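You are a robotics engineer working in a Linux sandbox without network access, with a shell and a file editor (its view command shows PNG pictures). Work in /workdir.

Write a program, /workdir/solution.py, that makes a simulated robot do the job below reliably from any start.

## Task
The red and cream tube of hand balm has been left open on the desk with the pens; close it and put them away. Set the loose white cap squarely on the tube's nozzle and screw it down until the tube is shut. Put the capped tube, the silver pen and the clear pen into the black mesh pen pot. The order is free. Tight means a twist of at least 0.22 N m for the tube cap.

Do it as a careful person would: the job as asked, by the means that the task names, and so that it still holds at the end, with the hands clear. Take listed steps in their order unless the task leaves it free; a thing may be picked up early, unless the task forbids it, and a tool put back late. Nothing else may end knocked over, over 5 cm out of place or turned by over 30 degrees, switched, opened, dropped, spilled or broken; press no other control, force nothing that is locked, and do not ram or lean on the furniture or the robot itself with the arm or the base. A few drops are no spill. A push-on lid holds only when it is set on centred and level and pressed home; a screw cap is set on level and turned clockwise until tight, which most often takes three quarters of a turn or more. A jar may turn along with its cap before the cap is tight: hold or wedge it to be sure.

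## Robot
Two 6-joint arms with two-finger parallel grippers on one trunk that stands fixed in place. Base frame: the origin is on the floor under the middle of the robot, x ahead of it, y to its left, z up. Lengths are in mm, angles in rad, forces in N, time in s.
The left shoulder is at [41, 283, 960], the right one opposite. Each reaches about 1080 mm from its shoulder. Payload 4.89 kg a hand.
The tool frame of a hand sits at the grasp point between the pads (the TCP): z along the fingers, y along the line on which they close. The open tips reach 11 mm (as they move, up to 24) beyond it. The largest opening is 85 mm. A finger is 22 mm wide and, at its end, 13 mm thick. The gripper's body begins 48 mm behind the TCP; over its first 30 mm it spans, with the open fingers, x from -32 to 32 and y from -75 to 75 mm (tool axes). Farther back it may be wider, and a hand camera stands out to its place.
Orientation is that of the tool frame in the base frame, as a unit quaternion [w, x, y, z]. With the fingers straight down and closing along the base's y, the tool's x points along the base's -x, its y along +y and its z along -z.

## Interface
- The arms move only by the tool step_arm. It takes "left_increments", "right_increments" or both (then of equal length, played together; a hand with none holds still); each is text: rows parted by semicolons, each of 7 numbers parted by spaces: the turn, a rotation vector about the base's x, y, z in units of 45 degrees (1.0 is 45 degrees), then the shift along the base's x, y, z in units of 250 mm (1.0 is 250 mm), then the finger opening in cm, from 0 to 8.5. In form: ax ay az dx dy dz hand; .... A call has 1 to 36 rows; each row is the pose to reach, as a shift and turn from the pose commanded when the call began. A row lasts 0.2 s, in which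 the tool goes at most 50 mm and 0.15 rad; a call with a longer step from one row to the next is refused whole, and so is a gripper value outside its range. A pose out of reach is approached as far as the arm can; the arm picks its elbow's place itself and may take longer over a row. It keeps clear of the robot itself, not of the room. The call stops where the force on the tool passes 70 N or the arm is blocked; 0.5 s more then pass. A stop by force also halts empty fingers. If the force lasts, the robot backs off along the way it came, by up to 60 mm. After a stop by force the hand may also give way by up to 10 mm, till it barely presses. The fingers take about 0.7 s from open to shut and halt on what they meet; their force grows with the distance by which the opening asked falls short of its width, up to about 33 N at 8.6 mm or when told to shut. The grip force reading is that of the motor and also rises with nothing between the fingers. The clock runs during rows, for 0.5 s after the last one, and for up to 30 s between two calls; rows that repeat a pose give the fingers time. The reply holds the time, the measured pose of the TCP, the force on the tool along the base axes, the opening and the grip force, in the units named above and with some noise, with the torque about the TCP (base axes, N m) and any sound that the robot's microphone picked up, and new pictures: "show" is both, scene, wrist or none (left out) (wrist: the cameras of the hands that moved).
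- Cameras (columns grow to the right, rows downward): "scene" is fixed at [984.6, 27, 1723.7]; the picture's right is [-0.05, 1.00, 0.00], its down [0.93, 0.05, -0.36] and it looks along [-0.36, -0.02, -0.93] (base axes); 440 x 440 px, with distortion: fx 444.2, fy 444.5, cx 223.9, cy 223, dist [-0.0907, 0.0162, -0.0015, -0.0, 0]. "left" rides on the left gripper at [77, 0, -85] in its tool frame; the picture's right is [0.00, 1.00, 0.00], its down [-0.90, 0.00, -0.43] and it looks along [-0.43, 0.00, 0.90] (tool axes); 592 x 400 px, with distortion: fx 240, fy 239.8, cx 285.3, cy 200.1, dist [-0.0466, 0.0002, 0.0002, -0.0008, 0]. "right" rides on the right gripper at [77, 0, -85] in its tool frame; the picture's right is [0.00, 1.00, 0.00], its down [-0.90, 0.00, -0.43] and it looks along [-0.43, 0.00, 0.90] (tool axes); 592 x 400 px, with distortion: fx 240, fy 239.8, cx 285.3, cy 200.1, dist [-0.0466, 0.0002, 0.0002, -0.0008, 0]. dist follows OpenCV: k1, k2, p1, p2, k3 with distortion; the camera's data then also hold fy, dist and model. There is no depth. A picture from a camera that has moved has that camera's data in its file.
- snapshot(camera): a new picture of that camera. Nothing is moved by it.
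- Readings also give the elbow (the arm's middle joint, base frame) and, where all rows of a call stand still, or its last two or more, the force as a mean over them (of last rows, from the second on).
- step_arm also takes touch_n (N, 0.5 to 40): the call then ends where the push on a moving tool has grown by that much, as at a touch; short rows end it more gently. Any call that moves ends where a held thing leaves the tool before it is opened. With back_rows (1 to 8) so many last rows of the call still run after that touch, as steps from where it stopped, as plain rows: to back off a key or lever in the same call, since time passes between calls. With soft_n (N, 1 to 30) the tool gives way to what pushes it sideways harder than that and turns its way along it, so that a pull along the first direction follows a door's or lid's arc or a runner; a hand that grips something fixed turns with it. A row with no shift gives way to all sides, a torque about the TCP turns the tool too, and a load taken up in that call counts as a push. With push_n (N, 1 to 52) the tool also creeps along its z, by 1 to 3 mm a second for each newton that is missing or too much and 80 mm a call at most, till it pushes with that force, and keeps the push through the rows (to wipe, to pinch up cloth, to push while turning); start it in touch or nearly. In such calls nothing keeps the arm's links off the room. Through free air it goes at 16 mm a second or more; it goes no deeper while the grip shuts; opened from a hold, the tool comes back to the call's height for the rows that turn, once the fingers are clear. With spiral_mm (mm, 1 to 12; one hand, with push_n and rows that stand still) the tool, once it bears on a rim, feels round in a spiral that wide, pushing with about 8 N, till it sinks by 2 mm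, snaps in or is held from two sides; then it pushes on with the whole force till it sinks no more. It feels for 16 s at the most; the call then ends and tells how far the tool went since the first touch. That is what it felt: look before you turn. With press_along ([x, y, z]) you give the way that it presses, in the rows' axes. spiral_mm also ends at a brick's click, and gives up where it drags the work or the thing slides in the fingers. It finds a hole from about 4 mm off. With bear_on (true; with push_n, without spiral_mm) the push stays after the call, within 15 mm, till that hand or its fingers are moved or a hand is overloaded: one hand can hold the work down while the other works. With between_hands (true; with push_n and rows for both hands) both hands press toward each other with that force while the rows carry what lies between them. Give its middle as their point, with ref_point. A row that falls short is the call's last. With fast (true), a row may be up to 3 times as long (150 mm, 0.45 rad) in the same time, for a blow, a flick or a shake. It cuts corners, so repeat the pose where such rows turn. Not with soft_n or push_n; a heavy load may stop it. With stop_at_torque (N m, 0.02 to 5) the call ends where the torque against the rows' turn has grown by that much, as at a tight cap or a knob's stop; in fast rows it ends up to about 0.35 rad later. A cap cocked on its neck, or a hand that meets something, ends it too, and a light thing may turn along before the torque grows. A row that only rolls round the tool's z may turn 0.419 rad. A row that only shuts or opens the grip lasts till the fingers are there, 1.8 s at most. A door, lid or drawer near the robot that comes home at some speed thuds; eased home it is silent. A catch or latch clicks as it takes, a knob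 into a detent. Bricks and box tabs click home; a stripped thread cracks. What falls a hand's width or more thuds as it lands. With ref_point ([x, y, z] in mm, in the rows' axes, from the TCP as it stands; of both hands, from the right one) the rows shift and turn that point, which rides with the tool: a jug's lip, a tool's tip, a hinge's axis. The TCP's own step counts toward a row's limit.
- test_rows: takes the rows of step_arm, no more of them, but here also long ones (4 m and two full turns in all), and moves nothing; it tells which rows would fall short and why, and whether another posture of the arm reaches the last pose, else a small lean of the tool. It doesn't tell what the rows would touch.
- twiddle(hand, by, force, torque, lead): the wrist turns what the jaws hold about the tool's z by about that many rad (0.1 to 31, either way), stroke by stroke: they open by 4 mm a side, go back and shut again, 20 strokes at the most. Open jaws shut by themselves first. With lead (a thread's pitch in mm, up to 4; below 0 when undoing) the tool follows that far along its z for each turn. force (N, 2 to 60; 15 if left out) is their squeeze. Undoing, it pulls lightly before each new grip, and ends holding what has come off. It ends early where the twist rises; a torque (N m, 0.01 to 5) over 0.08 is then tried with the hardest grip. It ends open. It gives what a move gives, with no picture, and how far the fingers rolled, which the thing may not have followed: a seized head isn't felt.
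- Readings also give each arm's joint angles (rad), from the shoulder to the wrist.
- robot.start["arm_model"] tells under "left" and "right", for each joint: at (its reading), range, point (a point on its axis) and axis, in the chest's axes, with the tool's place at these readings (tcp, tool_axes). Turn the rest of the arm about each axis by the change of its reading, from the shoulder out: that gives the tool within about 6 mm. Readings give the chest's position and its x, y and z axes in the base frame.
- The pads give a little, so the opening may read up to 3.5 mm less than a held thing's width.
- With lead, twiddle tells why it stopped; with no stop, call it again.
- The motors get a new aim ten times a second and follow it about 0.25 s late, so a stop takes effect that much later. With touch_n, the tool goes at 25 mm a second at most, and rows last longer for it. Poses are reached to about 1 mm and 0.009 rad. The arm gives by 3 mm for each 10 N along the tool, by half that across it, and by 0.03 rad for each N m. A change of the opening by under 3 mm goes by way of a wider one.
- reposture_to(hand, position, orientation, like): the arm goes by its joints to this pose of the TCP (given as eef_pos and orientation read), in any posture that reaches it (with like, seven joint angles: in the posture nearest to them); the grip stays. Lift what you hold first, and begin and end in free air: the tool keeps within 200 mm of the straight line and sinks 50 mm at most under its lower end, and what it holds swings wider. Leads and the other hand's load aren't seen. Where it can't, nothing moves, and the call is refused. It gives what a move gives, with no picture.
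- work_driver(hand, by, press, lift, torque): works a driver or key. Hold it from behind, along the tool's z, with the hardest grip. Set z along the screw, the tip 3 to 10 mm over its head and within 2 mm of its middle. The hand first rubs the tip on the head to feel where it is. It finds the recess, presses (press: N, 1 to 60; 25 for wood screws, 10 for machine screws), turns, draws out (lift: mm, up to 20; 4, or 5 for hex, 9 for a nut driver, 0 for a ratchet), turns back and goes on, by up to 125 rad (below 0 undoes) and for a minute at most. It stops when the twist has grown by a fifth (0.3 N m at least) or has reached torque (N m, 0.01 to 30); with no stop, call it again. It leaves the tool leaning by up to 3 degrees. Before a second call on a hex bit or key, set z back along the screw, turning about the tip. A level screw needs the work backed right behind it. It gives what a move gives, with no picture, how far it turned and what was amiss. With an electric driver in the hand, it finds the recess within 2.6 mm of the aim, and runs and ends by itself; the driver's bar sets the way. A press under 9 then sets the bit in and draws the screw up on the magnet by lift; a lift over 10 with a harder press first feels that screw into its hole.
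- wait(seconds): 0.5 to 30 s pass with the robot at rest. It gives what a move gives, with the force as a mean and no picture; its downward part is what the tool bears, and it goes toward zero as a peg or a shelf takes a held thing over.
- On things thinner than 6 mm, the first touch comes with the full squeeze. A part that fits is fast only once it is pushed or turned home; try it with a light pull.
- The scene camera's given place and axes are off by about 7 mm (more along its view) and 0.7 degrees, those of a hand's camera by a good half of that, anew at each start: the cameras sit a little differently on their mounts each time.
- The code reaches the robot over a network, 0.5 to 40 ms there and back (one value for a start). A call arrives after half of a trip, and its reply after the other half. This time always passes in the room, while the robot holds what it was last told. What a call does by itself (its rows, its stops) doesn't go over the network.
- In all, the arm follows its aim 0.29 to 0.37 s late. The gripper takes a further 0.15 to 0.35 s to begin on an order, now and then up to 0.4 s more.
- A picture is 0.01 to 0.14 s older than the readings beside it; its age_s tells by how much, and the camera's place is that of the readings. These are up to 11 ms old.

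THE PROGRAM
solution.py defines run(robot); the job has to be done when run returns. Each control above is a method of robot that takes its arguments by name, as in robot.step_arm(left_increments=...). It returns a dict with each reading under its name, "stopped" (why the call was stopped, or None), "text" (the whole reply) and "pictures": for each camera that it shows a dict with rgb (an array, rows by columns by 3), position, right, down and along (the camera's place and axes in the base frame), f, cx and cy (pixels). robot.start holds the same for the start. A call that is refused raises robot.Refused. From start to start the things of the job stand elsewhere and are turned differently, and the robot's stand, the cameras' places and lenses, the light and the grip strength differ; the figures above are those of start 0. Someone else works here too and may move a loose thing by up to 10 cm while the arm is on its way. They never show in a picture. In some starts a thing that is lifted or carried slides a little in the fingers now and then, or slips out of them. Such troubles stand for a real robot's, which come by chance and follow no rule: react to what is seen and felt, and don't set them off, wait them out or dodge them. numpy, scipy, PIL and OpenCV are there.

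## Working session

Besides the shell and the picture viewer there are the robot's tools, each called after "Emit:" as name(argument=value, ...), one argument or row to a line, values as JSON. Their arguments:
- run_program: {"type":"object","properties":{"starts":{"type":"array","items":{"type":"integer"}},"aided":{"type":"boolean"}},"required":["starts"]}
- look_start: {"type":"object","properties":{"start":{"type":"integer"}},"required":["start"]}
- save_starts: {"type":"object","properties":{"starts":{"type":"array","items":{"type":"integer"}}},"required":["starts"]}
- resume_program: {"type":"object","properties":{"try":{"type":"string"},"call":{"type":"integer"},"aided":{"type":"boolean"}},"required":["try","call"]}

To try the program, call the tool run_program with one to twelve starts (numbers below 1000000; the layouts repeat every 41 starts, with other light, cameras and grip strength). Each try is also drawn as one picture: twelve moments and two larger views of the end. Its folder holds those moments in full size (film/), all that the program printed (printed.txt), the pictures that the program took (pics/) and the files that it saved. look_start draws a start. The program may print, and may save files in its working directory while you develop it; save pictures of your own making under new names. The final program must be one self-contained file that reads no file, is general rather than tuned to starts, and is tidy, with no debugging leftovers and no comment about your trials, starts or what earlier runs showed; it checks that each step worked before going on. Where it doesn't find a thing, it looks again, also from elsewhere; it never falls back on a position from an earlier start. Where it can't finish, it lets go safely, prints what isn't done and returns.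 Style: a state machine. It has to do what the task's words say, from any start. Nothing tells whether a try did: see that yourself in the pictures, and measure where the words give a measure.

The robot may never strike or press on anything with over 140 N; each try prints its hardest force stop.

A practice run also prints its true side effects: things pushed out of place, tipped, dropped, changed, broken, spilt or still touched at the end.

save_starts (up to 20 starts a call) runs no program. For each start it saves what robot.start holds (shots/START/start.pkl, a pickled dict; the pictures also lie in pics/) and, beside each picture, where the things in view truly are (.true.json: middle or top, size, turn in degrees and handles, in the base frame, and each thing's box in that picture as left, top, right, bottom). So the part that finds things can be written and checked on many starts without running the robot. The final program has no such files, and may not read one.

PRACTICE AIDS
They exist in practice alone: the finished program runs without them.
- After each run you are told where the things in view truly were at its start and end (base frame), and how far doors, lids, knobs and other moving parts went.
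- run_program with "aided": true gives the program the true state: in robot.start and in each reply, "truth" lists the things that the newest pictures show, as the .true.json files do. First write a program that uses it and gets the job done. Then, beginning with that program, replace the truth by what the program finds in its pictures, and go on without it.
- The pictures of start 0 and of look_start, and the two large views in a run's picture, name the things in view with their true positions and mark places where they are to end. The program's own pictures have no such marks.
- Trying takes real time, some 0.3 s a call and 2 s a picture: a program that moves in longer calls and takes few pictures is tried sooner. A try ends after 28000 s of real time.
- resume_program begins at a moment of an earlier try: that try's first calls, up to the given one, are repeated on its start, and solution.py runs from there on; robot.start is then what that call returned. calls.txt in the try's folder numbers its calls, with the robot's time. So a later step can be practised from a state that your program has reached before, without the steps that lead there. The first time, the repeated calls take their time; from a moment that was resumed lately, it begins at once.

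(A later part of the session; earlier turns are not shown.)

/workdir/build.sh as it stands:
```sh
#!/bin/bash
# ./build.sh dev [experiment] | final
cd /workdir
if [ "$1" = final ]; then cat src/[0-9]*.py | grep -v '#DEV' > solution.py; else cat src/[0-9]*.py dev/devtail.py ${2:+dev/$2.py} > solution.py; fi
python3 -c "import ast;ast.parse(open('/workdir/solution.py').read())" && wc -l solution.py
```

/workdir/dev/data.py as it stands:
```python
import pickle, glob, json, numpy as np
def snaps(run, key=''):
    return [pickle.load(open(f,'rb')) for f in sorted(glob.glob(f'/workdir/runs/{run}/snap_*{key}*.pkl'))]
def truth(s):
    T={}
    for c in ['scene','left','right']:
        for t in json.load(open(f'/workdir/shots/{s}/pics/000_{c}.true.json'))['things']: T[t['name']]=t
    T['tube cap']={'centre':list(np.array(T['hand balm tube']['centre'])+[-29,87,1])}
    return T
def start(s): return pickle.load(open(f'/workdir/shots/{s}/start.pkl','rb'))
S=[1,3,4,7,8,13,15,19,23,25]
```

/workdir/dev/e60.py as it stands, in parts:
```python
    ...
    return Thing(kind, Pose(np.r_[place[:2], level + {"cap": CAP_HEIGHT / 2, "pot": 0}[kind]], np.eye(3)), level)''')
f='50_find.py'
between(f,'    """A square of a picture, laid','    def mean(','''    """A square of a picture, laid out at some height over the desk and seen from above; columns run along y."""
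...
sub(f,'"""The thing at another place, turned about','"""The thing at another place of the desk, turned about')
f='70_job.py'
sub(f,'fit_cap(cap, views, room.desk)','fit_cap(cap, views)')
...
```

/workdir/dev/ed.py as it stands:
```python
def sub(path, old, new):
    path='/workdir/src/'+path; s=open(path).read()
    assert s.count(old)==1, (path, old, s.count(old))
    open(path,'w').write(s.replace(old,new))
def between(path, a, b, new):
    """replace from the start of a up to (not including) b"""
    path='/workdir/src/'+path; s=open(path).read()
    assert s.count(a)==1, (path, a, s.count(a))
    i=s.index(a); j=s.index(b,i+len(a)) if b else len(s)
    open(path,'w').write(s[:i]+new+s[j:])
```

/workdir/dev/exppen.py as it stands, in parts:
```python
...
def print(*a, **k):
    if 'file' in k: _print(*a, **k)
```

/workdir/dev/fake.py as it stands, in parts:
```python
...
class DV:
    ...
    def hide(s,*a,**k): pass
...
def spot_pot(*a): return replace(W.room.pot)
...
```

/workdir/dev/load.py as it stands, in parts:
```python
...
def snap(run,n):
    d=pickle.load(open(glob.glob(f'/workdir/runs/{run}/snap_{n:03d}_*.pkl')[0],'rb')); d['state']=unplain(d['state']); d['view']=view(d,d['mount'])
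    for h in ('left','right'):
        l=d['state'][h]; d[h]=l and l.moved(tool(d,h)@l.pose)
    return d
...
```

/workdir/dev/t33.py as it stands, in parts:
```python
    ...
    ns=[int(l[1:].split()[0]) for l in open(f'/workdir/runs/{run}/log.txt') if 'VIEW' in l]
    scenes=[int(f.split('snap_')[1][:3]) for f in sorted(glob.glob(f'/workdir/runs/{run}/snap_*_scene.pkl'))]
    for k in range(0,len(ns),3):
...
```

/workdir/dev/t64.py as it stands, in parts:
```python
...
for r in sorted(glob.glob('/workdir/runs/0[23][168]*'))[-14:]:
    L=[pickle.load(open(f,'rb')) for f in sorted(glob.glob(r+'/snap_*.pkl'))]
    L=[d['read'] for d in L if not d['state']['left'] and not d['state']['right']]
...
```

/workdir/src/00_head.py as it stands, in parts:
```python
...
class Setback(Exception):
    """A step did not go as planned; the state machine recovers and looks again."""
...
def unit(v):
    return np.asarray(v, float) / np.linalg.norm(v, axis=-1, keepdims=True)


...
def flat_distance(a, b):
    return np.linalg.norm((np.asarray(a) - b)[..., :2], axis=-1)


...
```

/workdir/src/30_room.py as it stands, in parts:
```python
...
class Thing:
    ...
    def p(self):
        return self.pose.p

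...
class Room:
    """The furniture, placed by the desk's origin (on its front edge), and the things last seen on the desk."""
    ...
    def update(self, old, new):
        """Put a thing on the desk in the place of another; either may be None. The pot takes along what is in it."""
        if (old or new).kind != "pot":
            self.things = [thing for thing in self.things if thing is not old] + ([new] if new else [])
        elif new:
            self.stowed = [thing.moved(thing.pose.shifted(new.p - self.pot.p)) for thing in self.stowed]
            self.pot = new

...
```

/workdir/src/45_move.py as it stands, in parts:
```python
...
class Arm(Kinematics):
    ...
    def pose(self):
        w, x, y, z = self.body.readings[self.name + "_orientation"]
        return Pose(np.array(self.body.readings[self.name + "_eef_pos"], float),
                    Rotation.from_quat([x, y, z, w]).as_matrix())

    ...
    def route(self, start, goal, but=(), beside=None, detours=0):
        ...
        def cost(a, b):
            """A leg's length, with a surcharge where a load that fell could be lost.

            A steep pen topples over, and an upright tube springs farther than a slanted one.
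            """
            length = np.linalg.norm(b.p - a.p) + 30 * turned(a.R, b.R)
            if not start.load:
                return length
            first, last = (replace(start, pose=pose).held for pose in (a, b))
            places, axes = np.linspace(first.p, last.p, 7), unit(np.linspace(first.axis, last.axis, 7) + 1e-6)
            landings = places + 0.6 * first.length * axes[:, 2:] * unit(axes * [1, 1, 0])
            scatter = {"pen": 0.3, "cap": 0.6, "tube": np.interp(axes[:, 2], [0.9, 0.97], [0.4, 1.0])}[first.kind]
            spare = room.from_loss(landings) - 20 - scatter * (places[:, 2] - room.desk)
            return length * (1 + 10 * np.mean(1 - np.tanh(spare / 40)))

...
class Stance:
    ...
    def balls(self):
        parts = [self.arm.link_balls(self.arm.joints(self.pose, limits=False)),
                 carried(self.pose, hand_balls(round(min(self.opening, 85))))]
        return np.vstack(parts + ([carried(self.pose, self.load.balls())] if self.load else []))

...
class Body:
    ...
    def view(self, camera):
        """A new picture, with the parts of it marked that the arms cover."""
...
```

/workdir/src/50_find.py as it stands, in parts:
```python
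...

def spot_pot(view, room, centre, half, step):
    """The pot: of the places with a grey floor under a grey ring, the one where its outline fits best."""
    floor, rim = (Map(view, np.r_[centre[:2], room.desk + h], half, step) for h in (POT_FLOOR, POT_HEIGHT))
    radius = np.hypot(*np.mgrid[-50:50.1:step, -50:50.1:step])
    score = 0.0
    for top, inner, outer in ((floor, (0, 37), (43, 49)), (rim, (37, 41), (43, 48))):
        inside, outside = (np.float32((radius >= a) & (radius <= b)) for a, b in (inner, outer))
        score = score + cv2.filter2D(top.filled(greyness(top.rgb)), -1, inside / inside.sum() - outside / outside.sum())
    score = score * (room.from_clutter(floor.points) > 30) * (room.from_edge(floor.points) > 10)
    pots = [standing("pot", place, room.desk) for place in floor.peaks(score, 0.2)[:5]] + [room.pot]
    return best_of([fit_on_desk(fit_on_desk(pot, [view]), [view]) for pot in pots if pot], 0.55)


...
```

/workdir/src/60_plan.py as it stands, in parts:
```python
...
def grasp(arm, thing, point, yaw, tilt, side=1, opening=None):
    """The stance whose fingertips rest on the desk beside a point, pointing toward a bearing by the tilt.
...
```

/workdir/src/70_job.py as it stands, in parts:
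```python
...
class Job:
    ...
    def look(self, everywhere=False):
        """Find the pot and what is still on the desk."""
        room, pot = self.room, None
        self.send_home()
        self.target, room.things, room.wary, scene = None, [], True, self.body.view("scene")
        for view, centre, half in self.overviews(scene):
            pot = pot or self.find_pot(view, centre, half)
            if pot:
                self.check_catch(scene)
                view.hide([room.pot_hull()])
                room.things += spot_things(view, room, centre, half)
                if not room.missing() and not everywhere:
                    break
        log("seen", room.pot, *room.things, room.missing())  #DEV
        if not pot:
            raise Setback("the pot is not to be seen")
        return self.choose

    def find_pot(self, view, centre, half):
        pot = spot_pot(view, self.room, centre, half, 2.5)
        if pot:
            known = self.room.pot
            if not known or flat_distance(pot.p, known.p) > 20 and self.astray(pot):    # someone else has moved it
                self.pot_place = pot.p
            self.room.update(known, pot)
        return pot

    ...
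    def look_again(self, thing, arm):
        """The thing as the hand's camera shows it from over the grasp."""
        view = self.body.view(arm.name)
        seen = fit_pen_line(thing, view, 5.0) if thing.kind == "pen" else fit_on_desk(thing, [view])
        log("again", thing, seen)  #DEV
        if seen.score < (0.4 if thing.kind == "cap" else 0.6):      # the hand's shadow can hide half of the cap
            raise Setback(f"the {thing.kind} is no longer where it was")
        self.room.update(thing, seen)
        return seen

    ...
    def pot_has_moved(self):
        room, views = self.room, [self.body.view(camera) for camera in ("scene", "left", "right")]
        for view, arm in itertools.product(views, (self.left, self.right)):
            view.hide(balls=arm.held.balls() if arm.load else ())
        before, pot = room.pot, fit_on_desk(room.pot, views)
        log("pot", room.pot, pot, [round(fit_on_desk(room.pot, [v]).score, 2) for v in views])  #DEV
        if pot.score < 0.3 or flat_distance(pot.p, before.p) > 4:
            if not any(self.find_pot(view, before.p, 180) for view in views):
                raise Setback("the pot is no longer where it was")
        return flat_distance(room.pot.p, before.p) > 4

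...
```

```bash
cd /workdir/dev; cat > t99.py <<'E'
from load import *
log=lambda *a:None
import collections
res=collections.Counter(); lo,st=int(sys.argv[1]),2
for run in sorted(glob.glob('/workdir/runs/03[12469]*'))[lo::st]:
    name=run.split('/')[-1]
    for f in sorted(glob.glob(run+'/snap_*.pkl')):
        n=int(f.split('_')[-2])
        if n<31 or f.endswith('scene.pkl') and 0: continue
        d=snap(name,n)
        T=[t for t in d['truth'] or [] if t['name']=='pen pot']
        if not d['state']['room'] or not d['state']['room'][1]: continue
        o,pot,things,stowed=d['state']['room']; room=Room(o); room.pot,room.things,room.stowed=pot,things,stowed
        v=d['view']
        for h in ('left','right'):
            if d[h]: v.hide(balls=d[h].balls())
        try: p=spot_pot(v,room,pot.p,180,2.5)
        except Exception as e: res['exc']+=1; print(name,n,repr(e)[:80]); continue
        cam='scene' if d['cam']=='scene' else 'hand'
        if not p: res[cam,'none']+=1; continue
        moved=flat_distance(p.p,pot.p)
        if moved>10:
            err=flat_distance(p.p,T[0]['centre']) if T else -1
            print(name,n,d['cam'],round(moved),'err',round(err),round(p.score,2)); res[cam,'moved',0<=err<10]+=1
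        else: res[cam,'same']+=1
print(res)
E
(OMP_NUM_THREADS=1 python3 t99.py 0 > /tmp/a0 2>&1 & OMP_NUM_THREADS=1 python3 t99.py 1 > /tmp/a1 2>&1; wait); tail -n 25 /tmp/a0 /tmp/a1
```

```text
==> /tmp/a0 <==
036_start166 279 ValueError('cannot convert float NaN to integer')
036_start166 302 ValueError('cannot convert float NaN to integer')
036_start166 422 ValueError('cannot convert float NaN to integer')
036_start170 82 ValueError('cannot convert float NaN to integer')
036_start170 110 ValueError('cannot convert float NaN to integer')
036_start170 193 ValueError('cannot convert float NaN to integer')
036_start174 72 ValueError('cannot convert float NaN to integer')
036_start174 89 ValueError('cannot convert float NaN to integer')
036_start174 100 ValueError('cannot convert float NaN to integer')
036_start174 203 ValueError('cannot convert float NaN to integer')
036_start176 70 ValueError('cannot convert float NaN to integer')
036_start176 167 ValueError('cannot convert float NaN to integer')
036_start178 71 ValueError('cannot convert float NaN to integer')
039_start164 160 ValueError('cannot convert float NaN to integer')
039_start164 530 ValueError('cannot convert float NaN to integer')
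039_start164 589 ValueError('cannot convert float NaN to integer')
039_start164 615 ValueError('cannot convert float NaN to integer')
039_start164 659 ValueError('cannot convert float NaN to integer')
039_start176 38 ValueError('cannot convert float NaN to integer')
039_start176 88 ValueError('cannot convert float NaN to integer')
039_start176 202 ValueError('cannot convert float NaN to integer')
039_start176 298 ValueError('cannot convert float NaN to integer')
039_start176 495 ValueError('cannot convert float NaN to integer')
039_start176 632 ValueError('cannot convert float NaN to integer')
Counter({('hand', 'same'): 398, ('scene', 'same'): 238, ('hand', 'none'): 227, 'exc': 58, ('scene', 'none'): 12, ('scene', 'moved', np.True_): 1})

==> /tmp/a1 <==
034_start86 496 ValueError('cannot convert float NaN to integer')
036_start165 71 ValueError('cannot convert float NaN to integer')
036_start169 93 ValueError('cannot convert float NaN to integer')
036_start169 199 ValueError('cannot convert float NaN to integer')
036_start169 240 ValueError('cannot convert float NaN to integer')
036_start171 72 ValueError('cannot convert float NaN to integer')
036_start171 113 ValueError('cannot convert float NaN to integer')
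036_start171 206 ValueError('cannot convert float NaN to integer')
036_start171 228 ValueError('cannot convert float NaN to integer')
036_start177 71 ValueError('cannot convert float NaN to integer')
036_start177 91 ValueError('cannot convert float NaN to integer')
036_start177 102 ValueError('cannot convert float NaN to integer')
036_start177 151 ValueError('cannot convert float NaN to integer')
039_start171 58 ValueError('cannot convert float NaN to integer')
039_start217 37 ValueError('cannot convert float NaN to integer')
039_start217 55 scene 65 err 1 0.79
039_start217 83 ValueError('cannot convert float NaN to integer')
039_start217 131 ValueError('cannot convert float NaN to integer')
039_start217 220 ValueError('cannot convert float NaN to integer')
039_start217 269 ValueError('cannot convert float NaN to integer')
039_start217 338 ValueError('cannot convert float NaN to integer')
039_start217 405 ValueError('cannot convert float NaN to integer')
039_start217 450 ValueError('cannot convert float NaN to integer')
039_start217 537 ValueError('cannot convert float NaN to integer')
Counter({('hand', 'same'): 384, ('hand', 'none'): 252, ('scene', 'same'): 234, 'exc': 46, ('scene', 'none'): 9, ('scene', 'moved', np.True_): 1})
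```

```bash
cd /workdir/dev; cat > t99.py <<'E'
from load import *
log=lambda *a:None
import warnings; warnings.simplefilter('error')
import traceback
for name,n in (('036_start171',72),('036_start174',89),('039_start217',37)):
    d=snap(name,n)
    o,pot,things,stowed=d['state']['room']; room=Room(o); room.pot,room.things,room.stowed=pot,things,stowed
    v=d['view']; print(d['cam'],v.pose.p.round(),pot.p.round())
    try: spot_pot(v,room,pot.p,180,2.5)
    except Exception: print(traceback.format_exc()[-700:])
E
python3 t99.py; cat ../src/10_view.py | sed -n 1,75p
```

```text
right [732. 102. 902.] [755. -41. 752.]
ile "/workdir/src/55_fit.py", line 146, in fit_on_desk
    return fit_outline(thing, views, np.eye(3), [10, 10, 0, 0, 0, 10 * thing.lies])
  File "/workdir/src/55_fit.py", line 123, in fit_outline
    edges = [seek_edges(thing, view, reach, aloft) for view in views]
             ~~~~~~~~~~^^^^^^^^^^^^^^^^^^^^^^^^^^^
  File "/workdir/src/55_fit.py", line 97, in seek_edges
    normals = unit(view.project(points + 0.1 * unit(across)) - pixels)
  File "/workdir/src/00_head.py", line 46, in unit
    return np.asarray(v, float) / np.linalg.norm(v, axis=-1, keepdims=True)
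           ~~~~~~~~~~~~~~~~~~~~~^~~~~~~~~~~~~~~~~~~~~~~~~~~~~~~~~~~~~~~~~~~
RuntimeWarning: invalid value encountered in divide

right [802. -31. 957.] [ 813. -130.  753.]
ile "/workdir/src/55_fit.py", line 146, in fit_on_desk
    return fit_outline(thing, views, np.eye(3), [10, 10, 0, 0, 0, 10 * thing.lies])
  File "/workdir/src/55_fit.py", line 123, in fit_outline
    edges = [seek_edges(thing, view, reach, aloft) for view in views]
             ~~~~~~~~~~^^^^^^^^^^^^^^^^^^^^^^^^^^^
  File "/workdir/src/55_fit.py", line 97, in seek_edges
    normals = unit(view.project(points + 0.1 * unit(across)) - pixels)
  File "/workdir/src/00_head.py", line 46, in unit
    return np.asarray(v, float) / np.linalg.norm(v, axis=-1, keepdims=True)
           ~~~~~~~~~~~~~~~~~~~~~^~~~~~~~~~~~~~~~~~~~~~~~~~~~~~~~~~~~~~~~~~~
RuntimeWarning: invalid value encountered in divide

right [911. -85. 857.] [745. -84. 753.]
ile "/workdir/src/55_fit.py", line 146, in fit_on_desk
    return fit_outline(thing, views, np.eye(3), [10, 10, 0, 0, 0, 10 * thing.lies])
  File "/workdir/src/55_fit.py", line 123, in fit_outline
    edges = [seek_edges(thing, view, reach, aloft) for view in views]
             ~~~~~~~~~~^^^^^^^^^^^^^^^^^^^^^^^^^^^
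  File "/workdir/src/55_fit.py", line 97, in seek_edges
    normals = unit(view.project(points + 0.1 * unit(across)) - pixels)
  File "/workdir/src/00_head.py", line 46, in unit
    return np.asarray(v, float) / np.linalg.norm(v, axis=-1, keepdims=True)
           ~~~~~~~~~~~~~~~~~~~~~^~~~~~~~~~~~~~~~~~~~~~~~~~~~~~~~~~~~~~~~~~~
RuntimeWarning: invalid value encountered in divide

# ---------------------------------------------------------------------------------------------------- pictures

class View:
    """A picture with its camera's pose, put right by the mount error (shift and turn in the camera's axes)."""
    FAR = 5000.0

    def __init__(self, picture, mount=np.zeros(6)):
        axes = frame(np.array(picture["along"], float), np.array(picture["right"], float))
        self.given = Pose(np.array(picture["position"], float), axes)
        self.pose = self.given.nudged(mount)
        self.K = np.array([[picture["f"], 0, picture["cx"]], [0, picture.get("fy", picture["f"]), picture["cy"]],
                           [0, 0, 1]], float)
        self.dist = np.array(picture.get("dist", np.zeros(5)), float)
        rgb = np.asarray(picture["rgb"], np.float32)
        self.rgb = rgb * (45.0 / np.median(rgb[..., 1])) ** 0.5
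        self.cover = np.full(rgb.shape[:2], 2 * self.FAR, np.float32)       # the depth of what blocks the view

    def hide(self, solids=(), balls=()):
        """Mark what is covered by convex solids, given by their corners, and by spheres."""
        discs = [circle(ball[:3], frame(ball[:3] - self.pose.p, self.pose.R[:, 0]), ball[3], 12) for ball in balls]
        for corners in [*solids, *discs]:
            depth = self.depth(corners).min()
            if depth > 10:
                hull = cv2.convexHull(np.int32(np.round(self.project(corners))))
                self.cover = np.minimum(self.cover, cv2.fillConvexPoly(self.cover.copy(), hull, depth))

    def depth(self, points):
        return (points - self.pose.p) @ self.pose.z

    def project(self, points):
        q = (np.asarray(points, float) - self.pose.p) @ self.pose.R
        depth = np.maximum(q[..., 2], 1e-3)
        x, y = np.clip(q[..., 0] / depth, -1.9, 1.9), np.clip(q[..., 1] / depth, -1.9, 1.9)
        k1, k2, p1, p2, k3 = self.dist
        r = np.minimum(x * x + y * y, 3.6)
        gain = 1 + r * (k1 + r * (k2 + r * k3))
        u = x * gain + 2 * p1 * x * y + p2 * (r + 2 * x * x)
        v = y * gain + p1 * (r + 2 * y * y) + 2 * p2 * x * y
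        return np.stack([self.K[0, 0] * u + self.K[0, 2], self.K[1, 1] * v + self.K[1, 2]], -1)

    def rays(self, pixels):
        """Directions in the camera's own axes."""
        flat = cv2.undistortPoints(np.asarray(pixels, float).reshape(-1, 1, 2), self.K, self.dist).reshape(-1, 2)
        return np.column_stack([flat, np.ones(len(flat))])

    def colours(self, pixels, depth=FAR):
        """The colours at a 2-D array of pixels, and where the view is free down to that depth."""
        u, v = pixels[..., 0].astype(np.float32), pixels[..., 1].astype(np.float32)
        seen = cv2.remap(self.cover, u, v, cv2.INTER_NEAREST, borderValue=0) > depth
        return cv2.remap(self.rgb, u, v, cv2.INTER_LINEAR, borderMode=cv2.BORDER_REPLICATE), seen

    def sample(self, points):
        return self.colours(self.project(points))


def log_colours(rgb):
    return np.moveaxis(np.log(rgb + 8.0), -1, 0)


def lightness(rgb):
    """High on white and cream, low on wood, red and black."""
    _, g, b = log_colours(rgb)
    return (g + b) / 2


def greyness(rgb):
    """Near 0 on white, grey and black, well under 0 on wood."""
    r, _, b = log_colours(rgb)
    return b - r


def crimson(rgb):
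    """High on the tube's red, near 0 on wood and on grey."""
    r, g, b = log_colours(rgb)
    return r + b - 2 * gException ignored in: <_io.FileIO name='/workdir/runs/036_start171/snap_072_right.pkl' mode='rb' closefd=True>
Traceback (most recent call last):
  File "/workdir/dev/load.py", line 42, in snap
    d=pickle.load(open(glob.glob(f'/workdir/runs/{run}/snap_{n:03d}_*.pkl')[0],'rb')); d['state']=unplain(d['state']); d['view']=view(d,d['mount'])
ResourceWarning: unclosed file <_io.BufferedReader name='/workdir/runs/036_start171/snap_072_right.pkl'>
Exception ignored in: <_io.FileIO name='/workdir/runs/036_start174/snap_089_right.pkl' mode='rb' closefd=True>
Traceback (most recent call last):
  File "/workdir/dev/load.py", line 42, in snap
    d=pickle.load(open(glob.glob(f'/workdir/runs/{run}/snap_{n:03d}_*.pkl')[0],'rb')); d['state']=unplain(d['state']); d['view']=view(d,d['mount'])
ResourceWarning: unclosed file <_io.BufferedReader name='/workdir/runs/036_start174/snap_089_right.pkl'>
Exception ignored in: <_io.FileIO name='/workdir/runs/039_start217/snap_037_right.pkl' mode='rb' closefd=True>
Traceback (most recent call last):
  File "/workdir/dev/load.py", line 42, in snap
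    d=pickle.load(open(glob.glob(f'/workdir/runs/{run}/snap_{n:03d}_*.pkl')[0],'rb')); d['state']=unplain(d['state']); d['view']=view(d,d['mount'])
ResourceWarning: unclosed file <_io.BufferedReader name='/workdir/runs/039_start217/snap_037_right.pkl'>
```

```bash
cd /workdir/dev; grep -l "NaN" ../runs/*/printed.txt; python3 - <<'E'
from ed import *
sub('00_head.py','/ np.linalg.norm(v, axis=-1, keepdims=True)','/ (np.linalg.norm(v, axis=-1, keepdims=True) + 1e-12)')
sub('45_move.py','unit(np.linspace(first.axis, last.axis, 7) + 1e-6)','unit(np.linspace(first.axis, last.axis, 7))')
sub('70_job.py','''        view = self.body.view(arm.name)
        seen = fit_pen_line''','''        view, pot = self.body.view(arm.name), self.room.pot
        if self.find_pot(self.body.view("scene"), pot.p, 180) and flat_distance(self.room.pot.p, pot.p) > 10:
            raise Setback("the pot has been moved")
        seen = fit_pen_line''')
sub('70_job.py','''"""The thing as the hand's camera shows it from over the grasp."""''','''"""The thing as the hand's camera shows it from over the grasp. Neither it nor the pot may have been moved."""''')
E
cat > t99.py <<'E'
from load import *
log=lambda *a:None
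import collections,warnings
warnings.filterwarnings('error',category=RuntimeWarning)
res=collections.Counter(); lo,st=int(sys.argv[1]),2; E=[]
for run in sorted(glob.glob('/workdir/runs/03[1246]*'))[lo::st]:
    name=run.split('/')[-1]
    for f in sorted(glob.glob(run+'/snap_*.pkl')):
        n=int(f.split('_')[-2])
        if n<31: continue
        d=snap(name,n)
        T=[t for t in d['truth'] or [] if t['name']=='pen pot']
        if not d['state']['room'] or not d['state']['room'][1]: continue
        o,pot,things,stowed=d['state']['room']; room=Room(o); room.pot,room.things,room.stowed=pot,things,stowed
        v=d['view']
        for h in ('left','right'):
            if d[h]: v.hide(balls=d[h].balls())
        try: p=spot_pot(v,room,pot.p,180,2.5)
        except Exception as e: res['exc']+=1; print(name,n,repr(e)[:80]); continue
        cam='scene' if d['cam']=='scene' else 'hand'
        if not p: res[cam,'none']+=1; continue
        moved=flat_distance(p.p,pot.p)
        if cam=='scene': E.append(moved)
        if moved>10:
            err=flat_distance(p.p,T[0]['centre']) if T else -1
            print(name,n,d['cam'],round(moved),'err',round(err),round(p.score,2)); res[cam,'moved',0<=err<10]+=1
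        else: res[cam,'same']+=1
print(res,np.sort(E)[-12:])
E
(OMP_NUM_THREADS=1 python3 t99.py 0 > /tmp/a0 2>&1 & OMP_NUM_THREADS=1 python3 t99.py 1 > /tmp/a1 2>&1; wait); tail -n 12 /tmp/a0 /tmp/a1
```

```text
==> /tmp/a0 <==
034_start131 74 scene 81 err 2 0.79
Counter({('hand', 'same'): 319, ('hand', 'none'): 228, ('scene', 'same'): 163, ('scene', 'none'): 4, ('scene', 'moved', np.True_): 1}) [ 2.26  2.3   2.41  2.66  2.87  3.25  4.41  4.52  5.5   7.3   8.57 81.17]

==> /tmp/a1 <==
Counter({('hand', 'same'): 350, ('hand', 'none'): 240, ('scene', 'same'): 161, ('scene', 'none'): 9}) [1.95 1.95 2.06 2.34 2.49 2.62 3.2  3.78 3.82 4.74 5.44 6.34]
```

```bash
cd /workdir/dev; python3 - <<'E'
from ed import *
sub('70_job.py','''        view, pot = self.body.view(arm.name), self.room.pot
        if self.find_pot(self.body.view("scene"), pot.p, 180) and flat_distance(self.room.pot.p, pot.p) > 10:
            raise Setback("the pot has been moved")
''','''        room, view = self.room, self.body.view(arm.name)
        pot = spot_pot(self.body.view("scene"), room, room.pot.p, 180)
        if pot and flat_distance(pot.p, room.pot.p) > 12:
            self.note_pot(pot)
            raise Setback("the pot has been moved")
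''')
sub('70_job.py','''        self.room.update(thing, seen)
        return seen''','''        room.update(thing, seen)
        return seen''')
sub('70_job.py','''    def find_pot(self, view, centre, half):
        pot = spot_pot(view, self.room, centre, half, 2.5)
        if pot:''','''    def note_pot(self, pot):
        if pot:''')
sub('70_job.py','pot = pot or self.find_pot(view, centre, half)','pot = pot or self.note_pot(spot_pot(view, room, centre, half))')
sub('70_job.py','any(self.find_pot(view, before.p, 180) for view in views)','any(self.note_pot(spot_pot(view, room, before.p, 180)) for view in views)')
sub('50_find.py','def spot_pot(view, room, centre, half, step):','def spot_pot(view, room, centre, half, step=2.5):')
E
grep -n "find_pot" ../src/*.py *.py | head; cd ..; ./build.sh dev; cd dev; (OMP_NUM_THREADS=1 timeout 560 python3 fake.py 18 42 45 59 9 15 > /tmp/fa.txt 2>&1 &  OMP_NUM_THREADS=1 timeout 560 python3 fake.py 24 33 36 39 51 > /tmp/fb.txt 2>&1; wait); cut -c1-200 /tmp/fa.txt /tmp/fb.txt
```

```text
e63.py:30:            pot = pot or self.find_pot(view, centre, half)
e63.py:34:            pot = pot or self.find_pot(view, centre, half)
final_v1.py:1692:            pot = pot or self.find_pot(view, centre, half)
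final_v1.py:1703:    def find_pot(self, view, centre, half):
final_v1.py:2094:            if not any(self.find_pot(view, before.p, 180) for view in views):
2292 solution.py
18 ok   6s calls 114 slips 0 hits 0 nudges 0 shifts 3 pot 0 {'the pot has been moved.': 1} 
42 ok   7s calls 115 slips 2 hits 0 nudges 0 shifts 2 pot 0 {'the pot has been moved.': 1} 
45 ok   6s calls 109 slips 1 hits 1 nudges 0 shifts 2 pot 0 {'the pot has been moved.': 1} 
59 ok   11s calls 139 slips 3 hits 0 nudges 0 shifts 4 pot 0 {'the pot has been moved.': 1} 
9 ok   6s calls 109 slips 0 hits 0 nudges 0 shifts 3 pot 44 {} 
15 ok   3s calls 71 slips 0 hits 0 nudges 0 shifts 0 pot 70 {} 
24 ok   12s calls 109 slips 0 hits 0 nudges 0 shifts 3 pot 42 {} 
33 ok   6s calls 104 slips 1 hits 0 nudges 0 shifts 2 pot 28 {} 
36 ok   4s calls 95 slips 0 hits 0 nudges 0 shifts 2 pot 58 {} 
39 ok   6s calls 114 slips 1 hits 0 nudges 0 shifts 3 pot 42 {} 
51 ok   8s calls 117 slips 1 hits 0 nudges 0 shifts 4 pot 59 {} 
```

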